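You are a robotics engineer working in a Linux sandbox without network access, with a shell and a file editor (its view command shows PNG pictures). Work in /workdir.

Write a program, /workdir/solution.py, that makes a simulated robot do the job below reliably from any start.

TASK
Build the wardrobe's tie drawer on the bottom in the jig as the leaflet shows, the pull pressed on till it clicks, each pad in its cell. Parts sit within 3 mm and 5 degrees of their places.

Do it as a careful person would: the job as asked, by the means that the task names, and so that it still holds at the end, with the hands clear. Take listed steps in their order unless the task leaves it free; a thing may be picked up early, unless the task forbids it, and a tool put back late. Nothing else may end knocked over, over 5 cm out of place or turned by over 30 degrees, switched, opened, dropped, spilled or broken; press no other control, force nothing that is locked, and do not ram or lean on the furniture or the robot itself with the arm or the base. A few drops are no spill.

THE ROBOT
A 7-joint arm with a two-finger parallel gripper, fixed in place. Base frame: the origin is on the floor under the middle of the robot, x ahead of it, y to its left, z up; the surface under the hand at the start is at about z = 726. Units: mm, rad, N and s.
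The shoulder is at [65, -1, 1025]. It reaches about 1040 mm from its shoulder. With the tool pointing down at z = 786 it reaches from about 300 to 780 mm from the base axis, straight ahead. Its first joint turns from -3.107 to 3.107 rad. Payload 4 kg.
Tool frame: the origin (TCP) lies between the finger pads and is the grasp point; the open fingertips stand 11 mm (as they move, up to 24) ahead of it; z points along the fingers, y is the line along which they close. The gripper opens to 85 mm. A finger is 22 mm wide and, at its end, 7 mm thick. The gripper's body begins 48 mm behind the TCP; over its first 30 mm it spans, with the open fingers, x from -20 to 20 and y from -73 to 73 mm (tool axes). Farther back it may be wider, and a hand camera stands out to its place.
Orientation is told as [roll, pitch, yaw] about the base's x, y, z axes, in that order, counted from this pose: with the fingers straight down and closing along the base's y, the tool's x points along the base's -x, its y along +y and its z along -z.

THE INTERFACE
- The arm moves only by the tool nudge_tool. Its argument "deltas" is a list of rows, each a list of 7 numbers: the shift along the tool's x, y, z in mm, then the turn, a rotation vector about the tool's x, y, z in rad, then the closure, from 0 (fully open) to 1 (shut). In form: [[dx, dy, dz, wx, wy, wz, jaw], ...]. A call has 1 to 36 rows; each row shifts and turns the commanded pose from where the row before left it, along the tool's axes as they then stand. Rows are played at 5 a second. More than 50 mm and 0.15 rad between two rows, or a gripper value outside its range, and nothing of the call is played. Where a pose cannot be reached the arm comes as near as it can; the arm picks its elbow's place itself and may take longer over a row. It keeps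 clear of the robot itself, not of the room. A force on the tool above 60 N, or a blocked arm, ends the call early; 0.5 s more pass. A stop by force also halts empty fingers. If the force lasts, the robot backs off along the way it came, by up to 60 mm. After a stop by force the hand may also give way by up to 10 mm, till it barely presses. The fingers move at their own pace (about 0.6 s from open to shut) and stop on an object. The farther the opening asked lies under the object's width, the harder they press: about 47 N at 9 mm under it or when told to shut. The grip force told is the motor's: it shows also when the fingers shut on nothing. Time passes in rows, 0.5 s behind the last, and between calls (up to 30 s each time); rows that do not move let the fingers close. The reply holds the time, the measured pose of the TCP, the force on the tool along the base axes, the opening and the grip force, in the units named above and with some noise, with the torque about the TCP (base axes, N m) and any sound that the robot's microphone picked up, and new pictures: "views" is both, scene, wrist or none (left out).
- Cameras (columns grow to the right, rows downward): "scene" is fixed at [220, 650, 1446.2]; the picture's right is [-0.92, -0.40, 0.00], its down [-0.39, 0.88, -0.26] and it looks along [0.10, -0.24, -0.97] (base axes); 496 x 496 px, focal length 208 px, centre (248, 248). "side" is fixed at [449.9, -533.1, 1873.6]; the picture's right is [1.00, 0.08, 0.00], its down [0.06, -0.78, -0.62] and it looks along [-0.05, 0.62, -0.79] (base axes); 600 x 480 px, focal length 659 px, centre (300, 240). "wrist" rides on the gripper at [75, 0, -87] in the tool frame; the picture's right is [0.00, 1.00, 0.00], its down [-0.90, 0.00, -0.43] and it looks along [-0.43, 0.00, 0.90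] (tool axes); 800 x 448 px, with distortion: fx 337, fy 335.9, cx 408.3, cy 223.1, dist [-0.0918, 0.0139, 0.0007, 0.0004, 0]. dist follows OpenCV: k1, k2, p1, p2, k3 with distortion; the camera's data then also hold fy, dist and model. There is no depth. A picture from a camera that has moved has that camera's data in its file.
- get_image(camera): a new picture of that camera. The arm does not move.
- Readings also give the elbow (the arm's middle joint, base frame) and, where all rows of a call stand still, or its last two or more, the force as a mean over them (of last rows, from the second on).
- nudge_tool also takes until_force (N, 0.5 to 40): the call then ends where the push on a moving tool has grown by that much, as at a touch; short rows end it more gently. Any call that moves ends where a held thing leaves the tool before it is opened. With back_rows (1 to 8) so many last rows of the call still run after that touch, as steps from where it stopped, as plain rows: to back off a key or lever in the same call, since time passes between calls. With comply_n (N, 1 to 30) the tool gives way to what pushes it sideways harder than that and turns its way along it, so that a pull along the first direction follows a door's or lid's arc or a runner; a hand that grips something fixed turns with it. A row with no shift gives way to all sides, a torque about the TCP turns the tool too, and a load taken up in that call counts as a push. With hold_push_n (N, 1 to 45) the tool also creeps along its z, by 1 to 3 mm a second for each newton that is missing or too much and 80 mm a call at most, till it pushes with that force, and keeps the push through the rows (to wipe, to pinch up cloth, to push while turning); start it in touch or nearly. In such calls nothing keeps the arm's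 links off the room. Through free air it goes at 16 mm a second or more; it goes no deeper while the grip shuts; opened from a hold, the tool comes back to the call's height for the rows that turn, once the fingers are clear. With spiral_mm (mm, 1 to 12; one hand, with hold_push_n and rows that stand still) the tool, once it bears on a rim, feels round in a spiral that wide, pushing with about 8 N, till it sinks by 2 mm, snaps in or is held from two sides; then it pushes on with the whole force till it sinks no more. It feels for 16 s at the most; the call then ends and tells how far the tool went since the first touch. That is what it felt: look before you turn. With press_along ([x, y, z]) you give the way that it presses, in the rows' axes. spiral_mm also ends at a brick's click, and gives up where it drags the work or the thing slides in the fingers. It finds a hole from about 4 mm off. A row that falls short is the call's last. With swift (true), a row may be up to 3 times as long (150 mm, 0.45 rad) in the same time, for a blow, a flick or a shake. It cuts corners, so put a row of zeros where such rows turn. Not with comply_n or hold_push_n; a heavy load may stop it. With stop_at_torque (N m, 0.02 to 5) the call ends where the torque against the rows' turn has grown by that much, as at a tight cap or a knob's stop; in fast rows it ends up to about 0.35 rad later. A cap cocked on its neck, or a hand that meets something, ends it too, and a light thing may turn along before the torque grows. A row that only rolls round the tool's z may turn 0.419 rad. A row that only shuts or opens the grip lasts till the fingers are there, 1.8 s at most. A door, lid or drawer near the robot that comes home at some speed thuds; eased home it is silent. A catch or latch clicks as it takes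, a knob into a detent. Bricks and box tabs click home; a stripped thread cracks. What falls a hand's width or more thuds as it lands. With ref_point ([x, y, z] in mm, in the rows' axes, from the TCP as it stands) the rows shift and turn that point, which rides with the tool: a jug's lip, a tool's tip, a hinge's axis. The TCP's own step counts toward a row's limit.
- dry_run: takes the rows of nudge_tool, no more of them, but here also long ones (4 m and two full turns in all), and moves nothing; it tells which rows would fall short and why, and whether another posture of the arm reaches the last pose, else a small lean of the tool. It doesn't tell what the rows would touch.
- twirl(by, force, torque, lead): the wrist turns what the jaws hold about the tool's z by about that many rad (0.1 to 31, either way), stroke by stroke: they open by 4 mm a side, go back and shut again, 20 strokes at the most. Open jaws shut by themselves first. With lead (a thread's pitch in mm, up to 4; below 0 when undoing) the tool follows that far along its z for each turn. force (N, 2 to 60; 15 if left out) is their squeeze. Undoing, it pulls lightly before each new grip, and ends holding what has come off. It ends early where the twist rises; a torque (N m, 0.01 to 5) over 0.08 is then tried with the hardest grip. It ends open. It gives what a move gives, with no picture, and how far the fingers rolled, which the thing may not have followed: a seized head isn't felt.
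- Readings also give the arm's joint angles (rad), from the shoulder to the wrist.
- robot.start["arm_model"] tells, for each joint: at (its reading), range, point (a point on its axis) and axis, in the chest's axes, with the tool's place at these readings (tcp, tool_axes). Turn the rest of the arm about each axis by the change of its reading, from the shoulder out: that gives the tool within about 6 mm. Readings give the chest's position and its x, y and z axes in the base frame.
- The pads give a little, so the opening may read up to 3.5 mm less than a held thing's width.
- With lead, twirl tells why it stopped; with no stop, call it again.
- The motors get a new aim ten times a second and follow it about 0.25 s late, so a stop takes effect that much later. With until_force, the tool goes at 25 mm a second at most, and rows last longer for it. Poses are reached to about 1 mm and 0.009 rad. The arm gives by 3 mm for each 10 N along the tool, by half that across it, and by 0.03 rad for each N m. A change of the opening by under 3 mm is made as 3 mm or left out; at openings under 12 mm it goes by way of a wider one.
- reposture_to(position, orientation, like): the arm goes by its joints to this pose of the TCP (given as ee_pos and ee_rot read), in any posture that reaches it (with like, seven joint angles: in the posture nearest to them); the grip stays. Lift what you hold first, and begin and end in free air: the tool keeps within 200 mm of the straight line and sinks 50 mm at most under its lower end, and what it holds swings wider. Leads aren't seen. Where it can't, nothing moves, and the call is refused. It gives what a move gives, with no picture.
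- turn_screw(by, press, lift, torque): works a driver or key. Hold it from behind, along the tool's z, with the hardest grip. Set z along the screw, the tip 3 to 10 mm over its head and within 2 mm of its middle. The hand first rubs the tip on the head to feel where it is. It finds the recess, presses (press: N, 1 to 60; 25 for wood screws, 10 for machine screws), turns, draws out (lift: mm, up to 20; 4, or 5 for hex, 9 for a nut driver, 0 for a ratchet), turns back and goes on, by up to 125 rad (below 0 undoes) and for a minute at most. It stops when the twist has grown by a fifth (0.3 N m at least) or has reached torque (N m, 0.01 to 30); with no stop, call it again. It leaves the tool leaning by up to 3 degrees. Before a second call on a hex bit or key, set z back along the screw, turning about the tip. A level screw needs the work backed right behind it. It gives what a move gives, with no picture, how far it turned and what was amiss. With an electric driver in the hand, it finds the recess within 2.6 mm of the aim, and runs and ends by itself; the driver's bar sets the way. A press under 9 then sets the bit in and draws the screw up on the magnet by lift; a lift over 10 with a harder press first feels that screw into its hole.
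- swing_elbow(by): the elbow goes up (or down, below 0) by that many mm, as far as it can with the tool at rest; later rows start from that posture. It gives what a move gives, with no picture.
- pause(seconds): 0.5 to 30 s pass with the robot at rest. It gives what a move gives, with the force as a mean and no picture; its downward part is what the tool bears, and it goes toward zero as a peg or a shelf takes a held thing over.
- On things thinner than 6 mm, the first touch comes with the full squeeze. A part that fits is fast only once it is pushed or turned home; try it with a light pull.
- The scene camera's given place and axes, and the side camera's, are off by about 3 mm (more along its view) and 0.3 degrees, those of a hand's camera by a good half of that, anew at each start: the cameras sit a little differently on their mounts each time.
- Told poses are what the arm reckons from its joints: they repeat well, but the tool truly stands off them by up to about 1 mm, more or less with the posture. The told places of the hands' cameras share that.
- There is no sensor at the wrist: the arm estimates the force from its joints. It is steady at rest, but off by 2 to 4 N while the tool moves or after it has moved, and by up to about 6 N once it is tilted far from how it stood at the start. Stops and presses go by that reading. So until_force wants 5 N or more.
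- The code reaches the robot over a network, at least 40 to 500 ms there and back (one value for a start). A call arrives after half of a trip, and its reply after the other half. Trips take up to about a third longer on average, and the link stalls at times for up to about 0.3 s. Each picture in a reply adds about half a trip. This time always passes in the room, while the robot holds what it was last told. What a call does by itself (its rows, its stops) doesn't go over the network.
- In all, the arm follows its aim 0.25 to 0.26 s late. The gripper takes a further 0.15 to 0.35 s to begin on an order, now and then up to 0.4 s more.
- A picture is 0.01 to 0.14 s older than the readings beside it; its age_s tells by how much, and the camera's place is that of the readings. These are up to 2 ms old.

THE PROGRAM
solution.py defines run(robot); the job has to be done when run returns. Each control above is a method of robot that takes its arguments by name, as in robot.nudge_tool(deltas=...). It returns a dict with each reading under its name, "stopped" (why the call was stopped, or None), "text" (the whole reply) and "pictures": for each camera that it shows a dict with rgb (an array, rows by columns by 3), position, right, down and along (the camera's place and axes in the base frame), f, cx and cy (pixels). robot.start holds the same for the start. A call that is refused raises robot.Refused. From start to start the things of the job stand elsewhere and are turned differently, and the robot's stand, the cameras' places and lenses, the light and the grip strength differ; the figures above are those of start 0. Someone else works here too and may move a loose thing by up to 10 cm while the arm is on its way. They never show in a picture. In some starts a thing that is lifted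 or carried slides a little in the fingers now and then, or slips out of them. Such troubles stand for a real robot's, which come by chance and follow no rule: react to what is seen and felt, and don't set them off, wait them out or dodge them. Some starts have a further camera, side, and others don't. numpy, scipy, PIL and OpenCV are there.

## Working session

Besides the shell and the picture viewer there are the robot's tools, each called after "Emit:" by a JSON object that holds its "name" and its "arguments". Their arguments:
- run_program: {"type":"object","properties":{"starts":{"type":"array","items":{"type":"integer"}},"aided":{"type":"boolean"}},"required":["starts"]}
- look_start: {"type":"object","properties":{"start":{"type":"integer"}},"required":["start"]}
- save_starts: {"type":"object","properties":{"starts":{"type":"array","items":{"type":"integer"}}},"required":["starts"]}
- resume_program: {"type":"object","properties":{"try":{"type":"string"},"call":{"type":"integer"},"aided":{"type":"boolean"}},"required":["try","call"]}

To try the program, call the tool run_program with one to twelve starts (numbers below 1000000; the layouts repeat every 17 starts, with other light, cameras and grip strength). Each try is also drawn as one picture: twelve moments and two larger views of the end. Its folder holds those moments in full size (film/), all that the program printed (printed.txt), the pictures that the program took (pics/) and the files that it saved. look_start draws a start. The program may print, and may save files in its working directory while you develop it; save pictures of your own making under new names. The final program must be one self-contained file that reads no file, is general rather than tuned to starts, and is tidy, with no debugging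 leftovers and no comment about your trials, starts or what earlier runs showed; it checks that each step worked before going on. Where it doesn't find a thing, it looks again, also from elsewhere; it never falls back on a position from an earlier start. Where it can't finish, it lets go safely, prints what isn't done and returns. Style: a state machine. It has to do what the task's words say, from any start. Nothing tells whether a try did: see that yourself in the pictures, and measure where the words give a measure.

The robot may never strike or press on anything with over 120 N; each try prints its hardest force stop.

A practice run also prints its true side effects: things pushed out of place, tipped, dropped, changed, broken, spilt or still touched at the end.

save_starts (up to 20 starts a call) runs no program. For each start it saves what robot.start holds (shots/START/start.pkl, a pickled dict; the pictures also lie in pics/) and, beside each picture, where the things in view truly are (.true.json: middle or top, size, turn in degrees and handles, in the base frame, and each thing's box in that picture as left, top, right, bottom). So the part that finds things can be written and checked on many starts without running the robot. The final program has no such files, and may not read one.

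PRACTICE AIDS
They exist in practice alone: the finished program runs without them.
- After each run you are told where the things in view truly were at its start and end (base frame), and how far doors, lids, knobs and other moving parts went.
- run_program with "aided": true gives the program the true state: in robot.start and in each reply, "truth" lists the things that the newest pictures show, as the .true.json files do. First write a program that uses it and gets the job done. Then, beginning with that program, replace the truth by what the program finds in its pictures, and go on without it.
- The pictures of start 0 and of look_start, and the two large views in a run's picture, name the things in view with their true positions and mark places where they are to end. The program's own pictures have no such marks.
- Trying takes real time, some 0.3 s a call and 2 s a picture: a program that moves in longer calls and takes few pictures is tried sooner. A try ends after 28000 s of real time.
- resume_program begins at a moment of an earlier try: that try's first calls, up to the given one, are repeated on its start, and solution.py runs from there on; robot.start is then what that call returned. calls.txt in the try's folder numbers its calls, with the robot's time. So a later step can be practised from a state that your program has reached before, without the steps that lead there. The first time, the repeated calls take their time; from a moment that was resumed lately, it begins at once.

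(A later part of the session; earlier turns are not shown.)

```bash
cd /workdir; cat src/c_parts.py
```

```text
# ---------------------------------------------------------------- the parts

class Part:
    """A part of the kit. Its axes: the origin amid its top face, x along it, z up."""
    turns = 1           # in how many turns about z it looks the same
    sides = 2           # from how many sides it can be gripped
    leans = (0, 10, -10, 20, -20)       # how the hand may lean along it, in degrees
    rolls = (0,)        # and how it may lean across it
    grip_at = 0.0       # how far from its middle it is gripped, so that its near end shows
    squeeze = 0.0       # the opening asked for to hold it
    dowels = 0.0

    def __init__(self, name, size, home):
        self.name, self.size = name, size
        self.home = Frame.level(*home[:3], home[3] * DEG)
        self.pose = None

    @property
    def block(self):
        return Block(self.pose, (self.size[0] / 2, self.size[1] / 2))

    @property
    def gap(self):
        return self.size[1] + 13

    @property
    def foot(self):
        return -UP * (self.size[2] + self.dowels)

    def alike(self, pose):
        """The placements in which the part looks the same."""
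        return [pose @ Frame(R=spin(2 * np.pi * k / self.turns)) for k in range(self.turns)]

    def grips(self):
        """Tool poses, in the part's axes, that hold it across its width."""
        for side, lean, roll in product(range(self.sides), np.radians(self.leans), np.radians(self.rolls)):
            yaw = 2 * np.pi * side / self.sides
            R = spin(yaw) @ rotation([roll, 0, 0]) @ rotation([0, lean, 0]) @ FINGERS_DOWN
            depth = self.depth - 11 * abs(np.sin(lean)) - self.size[1] / 2 * abs(np.sin(roll))
            tips = -heading(yaw) * (self.grip_at + self.depth / 2 * np.tan(lean)) - UP * depth
            yield Frame(tips - R[:, 2] * fingertip(self.size[1]), R)

    def outline(self, view, pose):
        return self.edges

    def fit(self, view, guess, spread, reaches):
        return fit_frame([view], self.outline(view, guess), guess, spread, reaches)

    def measure(self, view, guess):
        """Its place at rest near guess, if the picture shows it there."""
        pose, shares = self.fit(view, guess, (4, 4, 0.5, 0, 0, 3), (12, 6, 3, 2))
        NOTE('measure', fmt(guess.inverse @ pose), shares.round(2))
        return pose if shares.min() > 0.55 else None

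    def follow(self, view, guess):
        """Its place in the fingers, where it may have slid or tilted."""
        best, most = None, 0.0
        for slide in (0, -3, -6, -9, -12, 3):
            pose, shares = self.fit(view, raised(guess, slide), (3, 0.3, 3, 0, 2, 0.3), (5, 3, 2, 2))
            if shares.min() > 0.5 and shares.sum() > most + 0.1:
                best, most = pose, shares.sum()
        NOTE('follow', best and fmt(guess.inverse @ best), round(most, 2))
        return best


class Panel(Part):
    """A wall or divider. Grooves open towards its +y; notches go right across its top."""
    depth = 22.0

    def __init__(self, name, size, home, rack, entries, joint, grooves=(), notches=(), grip_at=0.0, tail=0.0, recess=0.0):
        super().__init__(name, size, home)
        self.pose = Frame.level(rack[0], 0, RACK_FLOOR + size[2], rack[1] * DEG)
        self.entries, self.joint, self.grip_at, self.dark = entries, joint, grip_at, recess > 0
        self.turns = 1 if grooves else 2
        self.dowels = 7.0 if tail else 0.0
        self.edges = self.top_edges(list(grooves), list(notches), tail, recess)

    def top_edges(self, grooves, notches, tail, recess):
        half, side = self.size[0] / 2, self.size[1] / 2
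        tint, end = ANY if self.dark else BRIGHT, min(side - 1, 2.5)

        def height(x):
            return -2.0 if abs(x) < recess else 0.0

        def stretches(cuts):
            marks = [-half, half] + [middle + s * width / 2 for middle, width in cuts for s in (-1, 1)]
            marks = sorted(marks + ([-recess, -recess, recess, recess] if recess else []))
            return [(a + 1.5, b - 1.5, height((a + b) / 2)) for a, b in zip(marks[::2], marks[1::2]) if b - a > 5]

        def walls(middle, width, low, high):
            a, b, z = middle - width / 2, middle + width / 2, height(middle) if width < 20 else 0.0
            return [((a, low, z), (a, high, z)), ((b, high, z), (b, low, z))]

        flanks = [((b, side, z), (a, side, z)) for a, b, z in stretches(grooves + notches)]
        flanks += [((a, -side, z), (b, -side, z)) for a, b, z in stretches(notches)]
        cuts = [wall for cut in grooves for wall in walls(*cut, side - 3.4, side - 1.2)]
        cuts += [walls(*cut, -end, end)[1] for cut in notches]
        cuts += walls(0, 2 * recess, -end, end) if recess else []
        x = half + tail
        ends = [((x, -end, 0), (x, end, 0)), ((-x, end, 0), (-x, -end, 0))]
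        return np.vstack([edges(flanks, tint, 3), edges(ends, tint, 0.5)] + ([edges(cuts, BRIGHT, 0.5)] if cuts else []))

    def measure(self, view, guess):
        fits = [self.fit(view, guess @ Frame(R=spin(yaw)), (4, 3, 0.5, 0, 0, 2), (10, 5, 3, 2)) for yaw in (0, np.pi)]
        NOTE('measure', [(fmt(guess.inverse @ f), s.round(2)) for f, s in fits])
        pose, shares = max(fits, key=lambda fit: fit[1].sum())
        return pose if shares.min() > 0.55 else None

    def search(self, view):
        """Looks for a narrow top face of the right length, standing on the bench or in a rack."""
        step, half = 1.5, 330
        length, inner, outer = (round(v / step) for v in (self.size[0], self.size[1] / 2 - 1.8, self.size[1] / 2 + 2.5))
        found = []
        for floor, top in ((BENCH, BENCH - self.foot[2]), (RACK_FLOOR, RACK_FLOOR + self.size[2])):
            centre = Frame([*view.camera.p[:2], top])
            image, seen = view.plan(centre, half, step)
            light, tone = image @ np.float32([0.6, 0.4, 0]), warmth(image)
            bench = np.median(light[seen])
            wood = seen & (tone > np.percentile(tone[seen], 20) + 0.05) & ((light < 0.85 * bench) if self.dark else (light > bench))
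            layers = np.dstack([light, wood, ground(grid(centre, half, step)) == floor]).astype(np.float32)
            middle = (len(layers) - 1) / 2
            for yaw in np.arange(0, 180, 1.5):
                turned = cv2.warpAffine(layers, cv2.getRotationMatrix2D((middle, middle), yaw, 1), layers.shape[:2])
                light = turned[..., 0]
                falls = [np.roll(light, s * inner, 0) - np.roll(light, s * outer, 0) for s in (-1, 1)]
                ridge = np.clip(np.minimum(*(np.abs(falls) if self.dark else falls)) / 15, 0, 1) * turned[..., 1]
                beyond = cv2.blur(ridge, (10, 1))
                reach = length // 2 + 10
                score = cv2.blur(ridge, (length, 1)) - 0.3 * (np.roll(beyond, reach, 1) + np.roll(beyond, -reach, 1))
                score *= turned[..., 2]
                row, column = np.unravel_index(np.argmax(score), score.shape)
                pose = centre @ Frame(R=spin(yaw * DEG)) @ Frame(((column - middle) * step, (row - middle) * step, 0))
                found.append((score[row, column], pose))
        return strongest(found, 0.4, 20)


class Pull(Part):
    """The edge pull: a plate with a lip at -y and a channel for the drawer front at +y."""
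    depth, grip_at, entries, joint = 9.0, 5.0, (9,), 45
    rolls = (0, 5, -5, 9, -9)
    edges = edges(rectangle(45, 17, corner=2), BRIGHT, 2)

    def search(self, view):
        step, half = 3.0, 390
        centre = Frame([*view.camera.p[:2], BENCH + self.size[2]])
        image, seen = view.plan(centre, half, step)
        white = image.min(-1) / np.median(image.min(-1)[seen])
        found = []
        for yaw in np.arange(0, 180, 5) * DEG:
            x, y = patch(63, step, yaw)
            template = np.where((x < 55) & (y < 27), 0.0, np.nan)
            template[(x < 45) & (y < 17)] = 1
            score = correlate(np.clip(white, 1, 1.4), seen, template)
            row, column = np.unravel_index(np.argmax(score), score.shape)
            found.append((score[row, column], centre @ Frame.level(column * step - half, row * step - half, 0, yaw)))
        return strongest(found, 0.6, 40)

    def channel_side(self, view, pose):
        """Above 0 if the channel lies on pose's +y side: the middle rib, seen at the end, is nearer to it."""
        end = 45 * np.sign(pose.inverse(view.camera.p)[0])
        across, down = np.meshgrid(np.arange(-0.6, 0.7, 0.3), np.arange(-9, -4.9, 0.5))
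        ribs = [np.mean(view.colours_at(pose(np.stack([np.full(across.shape, end), across + y, down], -1))))
                for y in (1.6, -1.6)]
        return (ribs[0] - ribs[1]) / (sum(ribs) + 20)


class Pad(Part):
    """A square cushion with rounded edges."""
    sides, depth, squeeze = 4, 13.0, 42.0
    leans, rolls = (0, 12, -12, 22, -22, 32, -32), (0, 8, -8)
    ROUNDING = 7.0

    def __init__(self, name, height, cell, tint):
        super().__init__(name, (48, 48, height), (*cell, height, 0))
        self.tint, self.turns = tint, 2 if tint == RED else 4

    def outline(self, view, pose):
        """Its silhouette, which runs along the upper or the lower rounded edge of each side."""
        rows = edges(rectangle(24 - self.ROUNDING, 24 - self.ROUNDING, corner=3), self.tint, 2)
        points, normals = rows[:, :3], rows[:, 3:6]
        eye = pose.inverse(view.camera.p)
        outside = np.sum((eye - points) * normals, 1) > self.ROUNDING
        points[:, 2] = np.where(outside, self.ROUNDING - self.size[2], -self.ROUNDING)
        slant = np.arctan2(np.sum((eye - points) * normals, 1) - self.ROUNDING, eye[2] - points[:, 2])[:, None]
        points += self.ROUNDING * (normals * np.cos(slant) - UP * np.sin(slant))
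        return rows

    def search(self, view):
        step, half = 2.0, 400
        centre = Frame([*view.camera.p[:2], BENCH + self.size[2] - self.ROUNDING])
        image, seen = view.plan(centre, half, step)
        red, green, blue = np.moveaxis((image + 5) / (np.median(image[seen & (np.ptp(image, axis=2) < 45)], 0) + 5), -1, 0)
        mask = seen & ((red > 2 * green) & (blue > 0.7 * green) if self.tint == RED else (blue > 1.45 * red) & (blue > 1.15 * green))
        mask = cv2.morphologyEx(mask.astype(np.uint8), cv2.MORPH_CLOSE, np.ones((3, 3)))
        depth = cv2.distanceTransform(mask, cv2.DIST_L2, 5) * step
        slope = [cv2.Sobel(cv2.GaussianBlur(mask.astype(np.float32), (0, 0), 1.5), -1, *d) for d in ((1, 0), (0, 1))]
        fourfold = np.hypot(*slope) * np.exp(4j * np.arctan2(slope[1], slope[0]))
        rows, columns = np.indices(mask.shape)
        found = []
        while depth.max() > 13 and len(found) < 8:
            row, column = np.unravel_index(np.argmax(depth), depth.shape)
            distance = np.hypot(rows - row, columns - column) * step
            near = (distance < 33) & (mask > 0)
            if depth.max() < 34:
                found.append(centre @ Frame.level(columns[near].mean() * step - half, rows[near].mean() * step - half,
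                                                  self.ROUNDING, np.angle(fourfold[distance < 38].sum()) / 4))
            depth[distance < max(40, 1.6 * depth.max())] = 0
        return found

    def measure(self, view, guess):
        """A ring pad's x axis runs along its ribs."""
        pose = super().measure(view, guess)
        if pose and self.turns == 2:
            face = cv2.GaussianBlur(view.plan(pose, 16, 1.0)[0][..., 0], (0, 0), 1)
            if np.abs(np.diff(face, axis=0)).sum() < np.abs(np.diff(face, axis=1)).sum():
                return pose @ Frame(R=spin(np.pi / 2))
        return pose


def strongest(found, least, apart):
    """The best few of (score, placement), each some way from the better ones."""
    kept = []
    for score, pose in sorted(found, key=lambda item: -item[0]):
        if score > least and all(np.linalg.norm(pose.p[:2] - other.p[:2]) > apart for other in kept):
            NOTE('candidate', round(float(score), 2), fmt(pose))
            kept.append(pose)
    return kept[:4]


def kit():
    """The parts in the leaflet's order, with their places in the drawer: x, y, top, yaw."""
    side = dict(size=(179, 12, 48), entries=(7,), joint=70, grooves=[(-31, 7), (31, 7)], grip_at=18, tail=6.5)
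    wall = dict(entries=(48,), joint=120, grooves=[(-120, 9.5), (-58.5, 7), (0, 7), (58.5, 7), (120, 9.5)])
    long = dict(size=(235, 6, 36), entries=(48,), joint=117, notches=[(-58.5, 9), (0, 9), (58.5, 9)])
    short = dict(size=(187, 6, 36), entries=(60, 48), joint=93, grip_at=13)
    return [
        Panel("left side", home=(-120, 0, 48, -90), rack=(-205, -90), **side),
        Panel("right side", home=(120, 0, 48, 90), rack=(-255, 90), **side),
        Panel("front", (276, 12, 60), home=(0, -96, 60, 0), rack=(-355, -90), recess=45.5, **wall),
        Panel("back", (276, 12, 48), home=(0, 96, 48, 180), rack=(-305, -90), **wall),
        Panel("near long divider", home=(0, -31, 36, 0), rack=(195, 90), **long),
        Panel("far long divider", home=(0, 31, 36, 0), rack=(225, 90), **long),
        Panel("left short divider", home=(-58.5, 0, 36, 90), rack=(255, 90), **short),
        Panel("middle short divider", home=(0, 0, 36, 90), rack=(285, 90), **short),
        Panel("right short divider", home=(58.5, 0, 36, 90), rack=(315, 90), **short),
        Pull("pull", (90, 34, 11), (0, -104.8, 60, 0)),
        Pad("left watch cushion", 34, (-87.75, -62), BLUE),
        Pad("middle watch cushion", 34, (-29.25, -62), BLUE),
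        Pad("right watch cushion", 34, (29.25, -62), BLUE),
        Pad("near ring pad", 30, (87.75, 0), RED),
        Pad("far ring pad", 30, (87.75, 62), RED),
    ]
```

```bash
cd /workdir; cat src/d_arm.py
```

```text
# ---------------------------------------------------------------- the arm

STIFFNESS = 2.5     # N for each mm that the tool is held back along its z
EASY_RADIUS = 510.0


class Trouble(Exception):
    """A step did not work out; the message says how."""


class Linkage:
    """The arm's kinematics, to tell what it reaches and to choose a plain elbow-up posture."""

    def __init__(self, start):
        model = start["arm_model"]
        self.chest = Frame(start["chest position"], np.array(start["chest axes"]).T)
        self.rest, self.limits = np.array(model["at"]), np.array(model["range"])
        self.points, self.axes = np.array(model["point"]), np.array(model["axis"], float)
        self.axes /= np.linalg.norm(self.axes, axis=1, keepdims=True)
        self.tool = Frame(model["tcp"], np.array(model["tool_axes"]).T)

    def forward(self, joints):
        link, points, axes = self.chest, [], []
        for point, axis, R in zip(self.points, self.axes,
                                  rotation(self.axes * (joints - self.rest)[:, None])):
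            points.append(link(point))
            axes.append(link.R @ axis)
            link = link @ Frame(point - R @ point, R)
        tool = link @ self.tool
        return tool, np.hstack([np.cross(axes, tool.p - points) / 300, axes]).T

    def posture(self, goal):
        """Joint angles that put the tool at goal (base frame) with some margin, or None."""
        bearing = np.arctan2(goal.p[1], goal.p[0] - self.points[0, 0])
        joints = np.array([bearing, 0.6, 0, 1.5, 0, 1.0, wrap(yaw_and_lean(goal.R)[0] - bearing - np.pi)])
        free = [0, 1, 3, 4, 5, 6]
        for _ in range(25):
            tool, slope = self.forward(joints)
            miss = np.r_[(goal.p - tool.p) / 300, Rotation.from_matrix(goal.R @ tool.R.T).as_rotvec()]
            if np.abs(miss).max() < 1e-3:
                clear = np.all(np.abs(joints - self.limits.mean(1)) < np.ptp(self.limits, axis=1) / 2 - 0.08)
                return joints if clear and joints[3] > 0.33 and joints[5] > 0.2 else None
            slope = slope[:, free]
            joints[free] += np.clip(np.linalg.solve(slope.T @ slope + 1e-4 * np.eye(6), slope.T @ miss), -0.4, 0.4)
        return None


class Arm:
    """Moves the hand to poses in the work frame, and takes pictures."""

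    def __init__(self, robot):
        self.robot, self.reply = robot, robot.start
        self.linkage = Linkage(robot.start)
        self.work = Frame()
        self.aim, self.gap = self.tool, self.opening
        self.clicked = False
        picture = robot.start["pictures"]["wrist"]
        u, _, vt = np.linalg.svd(np.array([picture[axis] for axis in ("right", "down", "along")]).T)
        self.eye = Frame(CAMERA_IN_TOOL, self.tool.R.T @ u @ vt)

    @property
    def tool(self):
        R = Rotation.from_euler("xyz", self.reply["ee_rot"]).as_matrix() @ FINGERS_DOWN
        return self.work.inverse @ Frame(self.reply["ee_pos"], R)

    @property
    def opening(self):
        return self.reply["opening"]

    def work_in(self, frame):
        """From now on poses are told in frame."""
        self.aim = frame.inverse @ self.aim
        self.work = self.work @ frame

    def reaches(self, *goals):
        return all(self.linkage.posture(self.work @ goal) is not None for goal in goals)

    def easy_yaw(self, p):
        """The yaw that leaves the last joint in the middle of its range at p."""
        towards = self.work.inverse(self.linkage.points[0]) - p
        return np.arctan2(towards[1], towards[0])

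    def strain(self, tool):
        """How awkward a pose is for the wrist."""
        yaw, lean = yaw_and_lean(tool.R)
        return wrap(yaw - self.easy_yaw(tool.p)) ** 2 + 20 * np.linalg.norm(lean) + 100 * abs(tool.R[2, 1])

    def path(self, start, goal, stride):
        """Poses from start to goal that turn the way round that the last joint allows."""
        (yaw0, lean0), (yaw1, lean1) = yaw_and_lean(start.R), yaw_and_lean(goal.R)
        easy0, easy1 = self.easy_yaw(start.p), self.easy_yaw(goal.p)
        turn = wrap(yaw1 - easy1) + wrap(easy1 - easy0) - wrap(yaw0 - easy0)
        if abs(wrap(turn)) < 0.3:
            turn = wrap(turn)
        count = int(0.999 + max(np.linalg.norm(goal.p - start.p) / stride,
                                (abs(turn) + np.linalg.norm(lean1 - lean0)) / 0.14))
        return [tool_frame(start.p + t * (goal.p - start.p), yaw0 + t * turn, lean0 + t * (lean1 - lean0))
                for t in np.linspace(0, 1, count + 1)]

    def detour(self, start, goal):
        """A waypoint amid the arm's range, if the straight way leads out of that range."""
        poses = self.path(start, goal, 45)
        if self.reaches(*poses[1:-1]):
            return []
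        middle = poses[len(poses) // 2]
        radius = np.linalg.norm((self.work(middle.p) - self.linkage.points[0])[:2])
        return [Frame(middle.p + heading(self.easy_yaw(middle.p)) * (radius - EASY_RADIUS), middle.R)]

    def move(self, *goals, gap=None, stride=45, rest=0, picture=False, **options):
        """Goes through the goals, halting briefly at each; tells whether nothing stopped it."""
        self.gap = self.gap if gap is None else gap
        still, rows = [[0] * 6], []
        for goal in goals:
            poses = self.path(self.aim, goal, stride)
            steps = [before.inverse @ after for before, after in zip(poses, poses[1:])]
            leg = [[*step.p, *Rotation.from_matrix(step.R).as_rotvec()] for step in steps]
            rows += (still * 2 if rows and leg else []) + leg
            self.aim = goal
        jaw = float(np.clip(1 - self.gap / 85, 0, 1))
        rows = [[*map(float, row), jaw] for row in rows + still * rest or still]
        while rows:
            call, rows = rows[:36], rows[36:]
            views = "wrist" if picture and not rows else "none"
            self.reply = self.robot.nudge_tool(deltas=call, views=views, **options)
            LOG('move', self, options)
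            self.clicked |= "click" in self.reply["text"]
            if self.reply["stopped"]:
                self.aim = self.tool
                return False
        return True

    def go(self, *goals, **options):
        """A move through free air, which has to arrive."""
        for _ in range(3):
            if not self.move(*goals, **options):
                raise Trouble(f"the hand was stopped on its way ({self.reply['stopped']})")
            off = self.aim.inverse @ self.tool
            if np.linalg.norm(off.p) < 2.2 and Rotation.from_matrix(off.R).magnitude() < DEG:
                return
            goals, self.aim = [self.aim], self.tool
        raise Trouble("the hand did not reach its place")

    def look(self, *goals, **options):
        self.go(*goals, rest=1, picture=True, **options)
        return self.view()

    def view(self):
        """The picture that came with the last move."""
        LOG('view', self, None)
        return View(self.reply["pictures"]["wrist"], self.tool, self.eye, self.opening)

    def settle(self, goal, point):
        """Brings a point that rides with the tool over its place at goal. The arm passes over
        very small steps, so it backs off and comes in again until its readings are close."""
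        for attempt in range(2, 12):
            miss = (self.tool(point) - goal(point)) * [1, 1, 0]
            turn = wrap(self.tool.yaw - goal.yaw)
            shifts, turns = np.linalg.norm(miss) > 0.25 + attempt / 50, abs(turn) > (0.07 + attempt / 150) * DEG
            if not (shifts or turns):
                return
            aim = Frame(self.aim.p - shifts * miss / attempt, spin(-turn * turns / attempt) @ self.aim.R)
            self.move(Frame(aim.p + shifts * np.array([2.5, 2.5, 0]), spin(turns * 1.6 * DEG) @ aim.R), aim)

    def lower(self, z, force, stride=8):
        """Goes straight down to z or to a touch; tells whether it got there."""
        goal = at_height(self.aim, z)
        if self.move(goal, stride=stride, until_force=force):
            return True
        self.aim = at_height(goal, self.tool.p[2])
        return False

    def press(self, force):
        """Pushes straight down with about that force and eases off; returns how far the tool sank."""
        start = self.tool.p[2]
        self.move(at_height(self.aim, start - force / STIFFNESS), stride=4, rest=2)
        sunk = start - self.tool.p[2]
        self.move(at_height(self.aim, start - sunk), stride=8)
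        return sunk

    def grip(self, gap):
        self.move(gap=gap, rest=1)

    def reposture(self, goal):
        target = self.work @ goal
        turn = Rotation.from_matrix(target.R @ FINGERS_DOWN).as_euler("xyz")
        self.reply = self.robot.reposture_to(position=target.p.tolist(), orientation=turn.tolist(),
                                             like=self.linkage.posture(target).tolist())
        self.aim = goal


def viewpoint(eye, yaw, tilt=0.0):
    """The tool pose with the camera at eye; at a tilt of 25 degrees it looks straight down."""
    R = tool_frame(eye, yaw, heading(yaw + np.pi / 2) * tilt).R
    return Frame(np.array(eye, float) - R @ CAMERA_IN_TOOL, R)
```

```bash
cd /workdir; cat src/e_job.py; cat src/z_dev.py
```

```text
# ---------------------------------------------------------------- the job

CLEARANCE = 74.0    # things are carried this high, over the drawer and the racks
AISLE = 130.0       # up to this y the hand is clear of the leaflets however it is turned
LOOKOUTS = [(480, 200), (480, -150), (250, 450), (200, -450)]       # base frame
SURVEY = [(-200, 150), (120, 190), (380, 220), (430, -30), (200, -120), (-250, -100), (-450, 60)]
CALIBRATION = [((-140, 30, 190), 0), ((-160, -30, 240), 0), ((-40, 110, 170), -90), ((40, 130, 230), -90),
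               ((140, 30, 190), 180), ((160, -30, 240), 180)]
PECKS = [(0, 0, 0), (0, 1, 1), (0, -1, -1), (1, 0, 0), (-1, 0, 0), (0, 1, -1), (0, -1, 1), (0, 0, 0),
         (1, 1, 1), (-1, -1, -1), (1, -1, -1), (-1, 1, 1), (0, 2, 2), (0, -2, -2)]
PECK_STEP = 0.6


class Job:
    """The state machine: each state is a method that returns the next one."""

    def __init__(self, robot):
        self.arm = Arm(robot)
        self.todo, self.built = kit(), []
        self.grip = None        # the tool in the axes of the part, as chosen
        self.held = None        # the part in the tool's axes, while it is held
        self.seen = None        # the same, as the last picture in the fingers had it
        self.target = None      # where the held part is to go
        self.room = None        # what stands around the part that is to be picked
        self.survey = SURVEY
        self.troubles = self.pecks = 0

    def run(self):
        state = self.find_jig
        while state:
            NOTE('##', state.__name__, self.todo and self.part.name)
            try:
                state = state()
            except (Trouble, self.arm.robot.Refused) as trouble:
                print(f"{self.part.name}: {trouble}")
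                NOTE('TROUBLE', trouble)
                self.troubles += 1
                state = self.recover if self.troubles < 12 else None
        print("Not done:", ", ".join(part.name for part in self.todo)) if self.todo else print("The drawer is built.")

    # ------------------------------------------------------------ helpers

    @property
    def part(self):
        return self.todo[0]

    def blocks(self):
        """The other parts whose places are known."""
        others = [part.block for part in self.built + self.todo[1:] if part.pose]
        return [block for block in others if not (self.part.pose and block.covers(self.part.pose.p, 0))]

    def passing(self, tool, held):
        """The tool raised, if need be, so that it and what it holds pass over the work."""
        lowest = tool(UP * 25)[2] if held is None else (tool @ held)(self.part.foot)[2]
        return raised(tool, max(0, CLEARANCE - lowest))

    def route(self, goal):
        """Waypoints to goal that lead over the work and keep out of the leaflets."""
        start, end = (self.passing(pose, self.held) for pose in (self.arm.aim, goal))
        if np.linalg.norm((goal.p - start.p)[:2]) < 15 and abs(wrap(goal.yaw - start.yaw)) < 0.2:
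            return [goal]
        aisle = [Frame((pose.p[0], min(pose.p[1], AISLE), pose.p[2]), pose.R) for pose in (start, end)]
        return [start, aisle[0], *self.arm.detour(*aisle), aisle[1], end, goal]

    def look_at(self, point, distance):
        """A picture from as nearly above the point as the arm and the leaflets allow, or None."""
        yaw = self.arm.easy_yaw(point)
        for tilt in np.array([25, 15, 35, 5, 45, -5, 55]) * DEG:
            slant = tilt - 25 * DEG
            tool = viewpoint(point + distance * (UP * np.cos(slant) + heading(yaw) * np.sin(slant)), yaw, tilt)
            if self.arm.reaches(tool) and Room([]).overlap(tool, 85, 0).max() < -20:
                return self.arm.look(*self.route(tool), gap=85)
        return None

    def overview(self):
        return self.look_at(np.array([0, -30, 0]), 280)

    def landing(self, held):
        """The handiest way to put the part home as it is held: its cost, placement and fall."""
        part, room, ways = self.part, Room([part.block for part in self.built]), [(np.inf, None, 0)]
        for home in part.alike(part.home):
            tool = home @ held.inverse
            fall = max(0, room.overlap(tool, part.size[1] + 6, 1).max() + 1.5) if isinstance(part, Pad) else 0
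            if self.arm.reaches(tool, self.passing(tool, held)):
                ways.append((fall / 4 + self.arm.strain(tool), home, fall))
        return min(ways, key=lambda way: way[0])

    def fitted(self, home):
        """Home, shifted as the parts that it joins are shifted from theirs."""
        shifts = np.zeros((2, 3))
        for shift, point in zip(shifts, home([(-self.part.joint, 0, 0), (self.part.joint, 0, 0)])):
            for mate in self.built:
                if mate.block.covers(point, 3):
                    shift += home.R.T @ (mate.pose(mate.home.inverse(point)) - point)
        NOTE('mates', shifts.round(2).tolist())
        return self.offset(home, shifts[:, 0].mean(), *shifts[:, 1])

    def offset(self, pose, along, first, second):
        """Pose shifted lengthwise, and sideways at the part's first and second joint."""
        return pose @ Frame.level(along, (first + second) / 2, 0, (second - first) / (2 * self.part.joint))

    def watch(self, view):
        """Follows the part in the fingers; tells whether it has shifted there."""
        before = view.tool @ self.seen
        seen = self.part.follow(view, before)
        if seen is None:
            return False
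        change = before.inverse @ seen
        shifted = abs(change.p[0]) > 0.6 or abs(change.p[2]) > 0.8 or abs(change.R[2, 0]) > 0.6 * DEG
        if shifted:
            self.held, self.seen = self.held @ change, self.seen @ change
        return shifted

    def holding(self):
        return self.arm.reply["grasp_force"] > 2 and -5 < self.arm.opening - self.part.size[1] < 2.5

    def let_go(self, gap):
        self.arm.grip(gap)
        self.held = None
        self.arm.go(raised(self.arm.aim, 30), stride=15)

    # ------------------------------------------------------------ states

    def find_jig(self):
        arm = self.arm
        arm.go(at_height(arm.aim, max(arm.aim.p[2], 1090)), gap=85)
        for x, y in LOOKOUTS:
            arm.reposture(viewpoint((x, y, 1170), np.arctan2(y, x) + np.pi, 15 * DEG))
            jig = find_jig(arm.look())
            if jig:
                arm.work_in(jig)
                return self.calibrate
        return None

    def calibrate(self):
        arm = self.arm
        poses = [viewpoint(eye, yaw * DEG) for eye, yaw in CALIBRATION]
        jig, eye, share = calibrate([arm.look(pose) for pose in poses if arm.reaches(pose)] + [self.overview()], arm.eye)
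        NOTE('jig', fmt(arm.work @ jig), fmt(arm.eye.inverse @ eye), share)
        if share < 0.6:
            return None
        arm.work_in(jig)
        arm.eye = eye
        return self.next_part

    def next_part(self):
        if not self.todo:
            return self.finish
        self.troubles = self.pecks = 0
        self.room = Room(self.blocks())
        return self.approach if self.part.pose else self.search

    def search(self):
        """Looks where the part was last seen, then round the bench from where the last search ended."""
        part = self.part
        for spot in ([tuple(part.pose.p[:2])] if part.pose else []) + self.survey:
            if spot in self.survey:
                self.survey = [*self.survey[self.survey.index(spot):], *self.survey[:self.survey.index(spot)]]
            view = self.look_at(np.array([*spot, BENCH]), 290)
            guesses = [guess for guess in part.search(view) if np.isfinite(ground(guess.p))] if view else []
            for guess in sorted(guesses, key=lambda guess: np.linalg.norm(guess.p[:2] - spot)):
                close = self.look_at(guess.p, 240)
                for again in part.search(close) if close else []:
                    part.pose = np.linalg.norm(again.p - guess.p) < 60 and part.measure(close, again)
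                    if part.pose:
                        self.room = Room(self.blocks(), close, part.block)
                        return self.approach
        part.pose = None
        self.troubles += 3
        raise Trouble("it is nowhere to be seen")

    def approach(self):
        """Brings the open hand over the part, for the best grip, and looks whether it is still there."""
        arm, part, ways = self.arm, self.part, []
        for grip in part.grips():
            tool = part.pose @ grip
            if arm.reaches(tool, self.passing(tool, grip.inverse), raised(tool, 60)):
                crowding = max(self.room.overlap(Frame(tool.p + shift, tool.R), part.gap, 1).max()
                               for shift in ((0, 0, 0), (0, 0, 60), (0, -40, 60)))
                ways.append((3 * max(0, crowding) + arm.strain(tool) + self.landing(grip.inverse)[0], grip))
        cost, grip = min(ways, key=lambda way: way[0], default=(np.inf, None))
        NOTE('grips', sorted(round(float(way[0]), 1) for way in ways)[:5], fmt(part.pose))
        if np.isinf(cost):
            raise Trouble("it cannot be reached")
        tool = part.pose @ grip
        pose = part.measure(arm.look(*self.route(raised(tool, 60)), gap=part.gap), part.pose)
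        if pose is None:
            return self.search
        turned = abs(wrap(pose.yaw - part.pose.yaw)) > 0.5
        part.pose, self.grip = pose, grip
        if turned:
            self.grip = Frame(R=spin(round(wrap(tool.yaw - (pose @ grip).yaw) / (np.pi / 2)) * np.pi / 2)) @ grip
        return self.grasp

    def grasp(self):
        arm, part = self.arm, self.part
        tool = part.pose @ self.grip
        arm.go(raised(tool, part.depth + 8), stride=20)
        if not arm.lower(tool.p[2], 10) and arm.tool.p[2] > tool.p[2] + 3:
            raise Trouble("the fingers met something")
        arm.grip(part.squeeze)
        view = arm.look()
        if not self.holding():
            raise Trouble("the fingers did not get it")
        if isinstance(part, Pull):
            side = part.channel_side(view, part.pose)
            NOTE('channel', side)
            if side < 0:
                part.pose = part.pose @ Frame(R=spin(np.pi))
                self.grip = Frame(R=spin(np.pi)) @ self.grip
        rest = view.tool @ self.grip.inverse
        rest = Frame.level(*rest.p[:2], part.pose.p[2], rest.yaw)
        rest = rest @ Frame(rest.inverse(part.pose.p) * np.abs(rest.R.T @ view.tool.R[:, 0]).round() * [1, 1, 0])
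        if not isinstance(part, Pad):
            fit, shares = part.fit(view, rest, (1, 0.5, 0.1, 0, 0, 0.3), (5, 3, 2))
            NOTE('gripped', fmt(rest.inverse @ fit), shares.round(2))
            rest = fit if shares.min() > 0.5 else rest
            self.seen = view.tool.inverse @ (part.follow(view, rest) or rest)
            roll = (self.grip @ view.tool.inverse @ rest).R[2, 1]
            self.seen, rest = self.seen.moved([0, 0, 0, -roll, 0, 0]), rest.moved([0, 0, 0, -roll, 0, 0])
        self.held = view.tool.inverse @ rest
        NOTE('held', fmt(self.grip @ self.held))
        arm.go(raised(arm.aim, 24), stride=8)
        return self.lay_pad if isinstance(part, Pad) else self.check_grip

    def check_grip(self):
        """Holds the part over the felt, against which it shows well, and measures how it sits."""
        arm, part = self.arm, self.part
        home = self.landing(self.held)[1]
        if home is None:
            raise Trouble("it cannot be put home from this grip")
        self.target = self.fitted(home)
        tool = self.passing(home @ self.grip, self.held)
        tool.p[:2] += 25 * heading(yaw_and_lean(tool.R)[0])[:2] - home.p[:2] / 4
        view = arm.look(*self.route(tool))
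        if not self.holding():
            raise Trouble("it slipped out of the fingers")
        self.watch(view)
        fit, shares = part.fit(view, view.tool @ self.held, (0.1, 0.5, 0, 0, 0, 0.3), (3, 2))
        NOTE('checked', fmt((view.tool @ self.held).inverse @ fit), shares.round(2), fmt(self.grip @ self.held))
        if shares[1] > 0.5:
            self.held = view.tool.inverse @ fit
        if abs((self.grip @ self.held).R[2, 0]) > 2.5 * DEG:
            raise Trouble("it has tilted in the fingers")
        arm.go(self.passing(self.target @ self.held.inverse, self.held))
        return self.press_pull if isinstance(part, Pull) else self.enter

    def hover(self):
        """Lines the part up just over its entry; returns the tool's pose for the part at home."""
        arm, part = self.arm, self.part
        tool = self.offset(self.target, *np.multiply(PECK(self), PECK_STEP)) @ self.held.inverse
        arm.go(raised(tool, part.entries[0] + 4), stride=15)
        arm.settle(raised(tool, part.entries[0] + 4), self.held(part.foot))
        NOTE('lined', fmt(self.target.inverse @ arm.tool @ self.held @ Frame(part.foot)))
        return tool

    def enter(self):
        """Lowers the panel a little way into its joints; if it catches, tries again slightly aside."""
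        arm, part = self.arm, self.part
        tool = self.hover()
        view = arm.look()
        self.seen = view.tool.inverse @ (part.follow(view, view.tool @ self.seen) or view.tool @ self.seen)
        NOTE('felt', [fmt(f) + str(s.round(1)) for f, s in [fit_frame([view], FELT_OUTLINE, Frame(), (.5, .5, 0, 0, 0, .02), (3, 2))]])
        for entry in part.entries:
            before = arm.tool
            arm.move(at_height(arm.aim, tool.p[2] + entry - 4), stride=3, rest=3, picture=True)
            lag = arm.tool.p[2] - arm.aim.p[2]
            tilt = ((before @ self.held).inverse @ arm.tool @ self.held).R[2, 0]
            shifted = self.watch(arm.view())
            NOTE('PROBE', entry, 'lag %.1f tilt %.2f' % (lag, tilt / DEG), shifted)
            if lag > 1.6 or shifted or abs(tilt) > 0.6 * DEG:
                arm.move(at_height(arm.aim, tool.p[2] + part.entries[0] + 8), stride=6)
                self.pecks += 1
                if self.pecks >= len(PECKS):
                    self.troubles = 10
                if self.pecks % 4 == 0 or self.pecks >= len(PECKS):
                    raise Trouble("it does not enter its joints")
                return self.check_grip if shifted else self.enter
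        return self.seat

    def seat(self):
        """Pushes the panel down until a firm push takes it no further."""
        arm, part = self.arm, self.part
        arm.lower((self.target @ self.held.inverse).p[2], 15, stride=5)
        for _ in range(6):
            if arm.press(30) < 1:
                break
        self.watch(arm.look())
        off = self.target.inverse @ arm.tool @ self.held
        NOTE('SEATED', fmt(off))
        if abs(off.p[2]) > 2 or abs(off.R[2, 0]) > 1.5 * DEG:
            self.pecks += 1
            raise Trouble("it does not go home")
        self.let_go(part.gap)
        return self.inspect

    def press_pull(self):
        """Sets the pull on the front and presses harder until it clicks."""
        arm, part = self.arm, self.part
        tool = self.hover()
        arm.clicked = False
        arm.look()
        arm.lower(tool.p[2], 8, stride=3)
        for force in (20, 35, 50):
            arm.press(force)
            if arm.clicked:
                break
        self.watch(arm.look())
        NOTE('SEATED', fmt(self.target.inverse @ arm.tool @ self.held), arm.clicked)
        if not arm.clicked:
            self.pecks += 1
            arm.go(raised(tool, 20), stride=5)
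            if self.pecks % 4 == 0:
                raise Trouble("it does not click")
            return self.check_grip
        self.let_go(part.gap)
        return self.inspect

    def lay_pad(self):
        """Lowers the pad into its cell as far as the fingers clear the walls, and lets it go."""
        arm, part = self.arm, self.part
        _, self.target, fall = self.landing(self.held)
        if self.target is None:
            raise Trouble("it cannot be put home from this grip")
        tool = self.target @ self.held.inverse
        view = arm.look(*self.route(self.passing(tool, self.held)))
        if not self.holding():
            raise Trouble("it slipped out of the fingers")
        part.follow(view, view.tool @ self.held)
        NOTE('fall', fall)
        if not arm.lower(tool.p[2] + fall, 7, stride=5):
            raise Trouble("it does not enter its cell")
        self.let_go(part.size[1] + 5)
        return self.inspect

    def inspect(self):
        """Looks whether the part sits in its place, and notes how."""
        arm, part = self.arm, self.part
        view = self.look_at(part.home.p, 200) if isinstance(part, Pad) else self.overview()
        part.home = self.target if isinstance(part, Pad) else min(part.alike(part.home), key=lambda home: abs(wrap(home.yaw - self.target.yaw)))
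        for other in self.built[:4] * (len(self.built) < 6) + [part]:
            fit, shares = other.fit(view, other.home, (1, 1, 0.1, 0, 0, 0.5) if isinstance(other, Panel) else (3, 3, 0.1, 0, 0, 3), (4, 3, 2))
            NOTE('HOME', other.name, fmt(other.home.inverse @ fit), shares.round(2))
            other.pose = fit if shares[1] > 0.4 else other.home
        self.built.append(self.todo.pop(0))
        return self.next_part

    def recover(self):
        """Puts a held part back where it came from, and looks for it afresh."""
        arm, part = self.arm, self.part
        arm.move(rest=1)
        if self.held is not None and self.holding():
            tool = part.pose @ self.held.inverse
            arm.go(self.passing(arm.aim, self.held), stride=10)
            arm.go(*self.route(raised(tool, 22)))
            arm.lower(tool.p[2] - 5, 8, stride=4)
            arm.press(10)
        self.let_go(max(part.gap, arm.opening))
        if self.troubles >= 6:
            return self.finish
        return self.approach if part.pose else self.search

    def finish(self):
        self.overview()
        return None


def run(robot):
    Job(robot).run()


import pickle, os, traceback
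VIEWS, NOTES = [], []
RNG = np.random.default_rng(int.from_bytes(os.urandom(4), 'little'))
ROUGH = RNG.random() < ROUGH_SHARE
FIRST = {}
def PECK(job):
    p = np.array(PECKS[job.pecks % len(PECKS)], float)
    if ROUGH and job.part.name not in FIRST:
        FIRST[job.part.name] = 1
        k = RNG.integers(3); a = RNG.uniform(.7, 2.0) * RNG.choice([-1, 1]) / PECK_STEP
        p = np.array([[a, 0, 0], [0, a, a], [0, a, 0] if RNG.random() < .5 else [0, 0, a]][k])
    NOTE('PECK', job.pecks, (p * PECK_STEP).round(2))
    return p
def fmt(f):
    return '(%.2f %.2f %.2f | %.2f %.2f %.2f)' % (*f.p, *(Rotation.from_matrix(f.R).as_rotvec() / DEG))
def LOG(what, arm, extra):
    r = arm.reply
    if what == 'view':
        VIEWS.append(dict(pic={k: v for k, v in r['pictures']['wrist'].items() if k != 'rgb'}, opening=r['opening'], work=(arm.work.p, arm.work.R), eye=(arm.eye.p, arm.eye.R), tool=(arm.tool.p, arm.tool.R), clock=r['clock'], truth=r.get('truth')))
        NOTE('  view', len(VIEWS) - 1)
    else:
        t = arm.tool; y, l = yaw_and_lean(t.R)
        NOTE('  t=%.1f' % r['clock'], t.p.round(1), 'yaw %.1f' % (y / DEG), (l / DEG).round(1), 'off', (t.p - arm.aim.p).round(1), 'F', (arm.work.R.T @ r['wrist_force']).round(0), 'M', (arm.work.R.T @ r['torque']).round(2), 'op', r['opening'], r['grasp_force'], extra or '', r['stopped'] or '',
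             *[k + ':' + str(r[k]) for k in r if k not in ('clock', 'ee_pos', 'ee_rot', 'wrist_force', 'torque', 'opening', 'grasp_force', 'joint angles', 'elbow', 'chest position', 'chest axes', 'stopped', 'text', 'pictures', 'truth', 'mean force', "joints allow a turn about the tool's z of")],
             *[l for l in r['text'].split('\n') if ':' not in l or 'click' in l or 'thud' in l])
def NOTE(*a):
    NOTES.append(' '.join(map(str, a)))
_run = run
def run(robot):
    np.set_printoptions(suppress=True, linewidth=200)
    NOTE('ROUGH', ROUGH)
    try:
        _run(robot)
    except Exception:
        NOTE(traceback.format_exc()); print(traceback.format_exc()[-600:])
    finally:
        pickle.dump(VIEWS, open('views.pkl', 'wb'))
        open('notes.txt', 'w').write('\n'.join(NOTES) + '\n')
```

```bash
cd /workdir; cat an.py; cat dv.py; cat mock.py; ls runs; ls runs/012_start22 runs/012_start22/film; ls tmp | head -50
```

```text
import sys,glob,re
run=sys.argv[1]; only=sys.argv[2:] 
for d in sorted(glob.glob(f'runs/{run}_*'),key=lambda d:int(d.split('start')[1])):
    if only and d.split('start')[1] not in only: continue
    L=open(d+'/notes.txt').read().split('\n'); print('=====',d.split('start')[1],L[0]); part=None; out=''
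    for l in L:
        if l.startswith('##'):
            p=' '.join(l.split()[2:])
            if p!=part:
                if out: print(out)
                part=p; out=''.join(w[0] for w in p.split()[:-1])+(p.split()[-1][:4] if p else '')+':'
        elif l.startswith('lined'):
            v=[float(x) for x in re.findall(r'-?\d+\.\d+',l)]; out+=' [%.1f %.1f %.2f]'%(v[0],v[1],v[5])
        elif l.startswith('PROBE'):
            w=l.split(); out+=' %s/%s%s'%(w[3],w[5][:-1],'S' if w[6]=='True' else '')
        elif l.startswith('SEATED'):
            v=[float(x) for x in re.findall(r'-?\d+\.\d+',l)]; out+=' =z%.1f,p%.1f'%(v[2],v[4])+(' click' if 'True' in l else '')
        elif l.startswith('TROUBLE'): out+=' !'+('left' if 'left the' in l else l.split()[-1][:7])
    print(out)
import pickle,sys,glob
for f in 'a_base b_vision c_jig c_parts d_arm'.split(): exec(open(f'src/{f}.py').read())
np.set_printoptions(suppress=True,linewidth=170)
def fmt(f): return '(%.2f %.2f %.2f | %.2f %.2f %.2f)' % (*f.p, *(Rotation.from_matrix(f.R).as_rotvec() / DEG))
VERB=[0]
def NOTE(*a):
    if VERB[0]: print('     ',*a)
import json
class Views:
    def __init__(s,run):
        s.dir=glob.glob(f'runs/{run}*' if '_' not in run else f'runs/{run}')[0]; s.meta=pickle.load(open(s.dir+'/views.pkl','rb'))
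        s.files={}
        for f in sorted(glob.glob(s.dir+'/pics/*_wrist.json')):
            j=json.load(open(f)); s.files[tuple(j['position']),tuple(j['down']),j.get('age_s')]=f[:-4]+'png'
    def __len__(s): return len(s.meta)
    def __getitem__(s,i):
        d=s.meta[i]; p=dict(d['pic']); p['rgb']=cv2.imread(s.files[tuple(p['position']),tuple(p['down']),p.get('age_s')])[:,:,::-1]
        v=View(p,Frame(*d['tool']),Frame(*d['eye']),d['opening']); v.truth=d['truth']; v.work=Frame(*d['work']); v.clock=d['clock']; return v
views=Views
def old9(s):
    J,c,log=pickle.load(open(f'runs/009_start{s}/log.pkl','rb')); jig=Frame([*c[:2],741],J)
    T={t:Frame(r['ee_pos'],Rotation.from_euler('xyz',r['ee_rot']).as_matrix()@FINGERS_DOWN) for t,r,p in log}
    p=log[0][2]; u,_,vt=np.linalg.svd(np.array([p[k] for k in ('right','down','along')]).T); eye=Frame(CAMERA_IN_TOOL,T[log[0][0]].R.T@u@vt)
    mk=lambda: {t:View(p,jig.inverse@T[t],eye,r['opening']) for t,r,p in log}
    V=mk(); j,eye,_=calibrate([V[k] for k in ('c0','c1','c2','c3')],eye); jig=jig@j
    truth={(x['name'],tuple(x['centre'])):(x['name'],jig.inverse(x['centre']),x['yaw']-jig.yaw/DEG) for t,r,p in log for x in r['truth']}
    return mk(),jig,eye,list(truth.values())
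def draw(v,pts=(),crop=None,sc=1,label=''):
    im=v.rgb[:,:,::-1].astype(np.uint8).copy(); x0,y0,x1,y1=crop or (0,0,800,448)
    im=cv2.resize(im[y0:y1,x0:x1],None,fx=sc,fy=sc,interpolation=cv2.INTER_CUBIC if sc>=1 else cv2.INTER_AREA)
    for P,col in zip(pts,[(0,255,0),(0,0,255),(255,0,0),(255,0,255),(0,255,255),(255,255,0)]*3):
        for u in v.pixels(v.camera.inverse(P)): cv2.circle(im,tuple(int(round(t)) for t in (u-[x0,y0]+.5)*sc-.5),1 if sc>1 else 0,col,-1)
    cv2.putText(im,str(label),(4,14),0,.5,(0,255,255),1)
    return im
def sheet(L,n,out='tmp/m.png'):
    H=max(i.shape[0] for i in L);W=max(i.shape[1] for i in L)
    L=[cv2.copyMakeBorder(i,0,H-i.shape[0],0,W-i.shape[1],0) for i in L]; L+=[np.zeros_like(L[0])]*((-len(L))%n)
    cv2.imwrite(out,np.vstack([np.hstack(L[i:i+n]) for i in range(0,len(L),n)]))
if __name__=='__main__':
    V=views(sys.argv[1]); sheet([draw(V[int(k)],sc=float(sys.argv[3]),label=k) for k in sys.argv[4:]],int(sys.argv[2]))
import pickle,sys,json,glob,time
src=open('solution.py').read(); exec(src)
np.set_printoptions(suppress=True)
def mock(s):
    st=pickle.load(open(f'shots/{s}/start.pkl','rb')); K=Linkage(st)
    T=[]
    for f in glob.glob(f'shots/{s}/pics/*.true.json'):
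        for t in json.load(open(f))['things']:
            if not any(t['centre']==u['centre'] for u in T): T.append(t)
    b=[t for t in T if t['name']=='long divider']; J=Frame.level(*np.mean([t['centre'][:2] for t in b],0),741,(b[0]['yaw']-90)*DEG).moved([-210,0,0,0,0,0])
    loose=[(t['name'],J.inverse@Frame.level(*t['centre'][:2],t['foot_top_z'][1],t['yaw']*DEG)) for t in T]
    class R:
        start=st; Refused=KeyError; t=0; short=0; n=0
        pose=Frame(st['ee_pos'],Rotation.from_euler('xyz',st['ee_rot']).as_matrix()@FINGERS_DOWN); op=85
        def rep(r,force=0):
            d=dict(st); d.update(ee_pos=r.pose.p,ee_rot=Rotation.from_matrix(r.pose.R@FINGERS_DOWN).as_euler('xyz'),opening=r.op,grasp_force=force,text='click',clock=r.t); return d
        def nudge_tool(r,deltas,views,**k):
            bad=0
            for d in deltas:
                assert np.linalg.norm(d[:3])<50 and np.linalg.norm(d[3:6])<.15
                r.pose=r.pose.moved(np.array(d[:6]))
                if any(d[:6]) and r.t>3 and K.posture(r.pose) is None: bad+=1
            if bad: print('   short',bad,job.todo and job.part.name,[n for n in NOTES if n.startswith('##')][-1].split()[1],(J.inverse@r.pose).p.round())
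            r.t+=len(deltas)*.2+.8; r.op=85*(1-deltas[-1][6]); f=0; r.n+=views!='none'
            if job.todo and r.op<job.part.size[1]: r.op=job.part.size[1]; f=30
            return r.rep(f)
        def reposture_to(r,position,orientation,like):
            r.pose=Frame(position,Rotation.from_euler('xyz',orientation).as_matrix()@FINGERS_DOWN); r.t+=5; return r.rep()
    g=globals(); g['find_jig']=lambda v:J; g['calibrate']=lambda V,e:(Frame(),e,1)
    def mine(p): return [(i,f) for i,(n,f) in enumerate(loose) if n.split()[-1] in p.name and np.isfinite(ground(f.p))]
    def search(p,v): return [f for i,f in mine(p) if v.shows(v.camera.inverse(f.p))]
    def measure(p,v,q):
        for i,f in mine(p):
            if np.linalg.norm(f.p[:2]-q.p[:2])<8:
                if v.camera.p[2]<190: loose.pop(i)
                return q
    for C in (Panel,Pull,Pad): C.search=search; C.measure=measure; C.follow=lambda p,v,q:q; C.fit=lambda p,v,q,*a:(q,np.ones(2))
    Arm.press=lambda a,f:0
    Room0=g.setdefault('Room0',Room); g['leaflet_height']=lambda y:BENCH+0*y; g['Room']=lambda b,v=None,t=None:Room0(b)
    r=R(); job=Job(r); job.run(); print(s,'time',round(r.t),'pics',r.n)
for s in map(int,sys.argv[1:]): mock(s)
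002_start4
003_start1
004_start1
005_start4
006_start4
007_start4
008_start4
009_start0
009_start12
009_start14
009_start15
009_start16
009_start2
009_start3
009_start5
009_start7
009_start9
010_start1
011_start1
012_start17
012_start19
012_start20
012_start21
012_start22
012_start23
012_start24
012_start26
012_start29
012_start31
012_start32
012_start33
runs/012_start22:
calls.txt
film
film.png
notes.txt
pics
printed.txt
solution.py
views.pkl

runs/012_start22/film:
00_0s.png
01_39s.png
02_60s.png
03_95s.png
04_121s.png
05_169s.png
06_210s.png
07_292s.png
08_364s.png
09_505s.png
10_593s.png
11_678s.png
a.png
b.png
c.png
d.png
h004.npy
m.png
scene_a.png
scene_b.png
side_a.png
side_b.png
wr_a.png
wr_b.png
```

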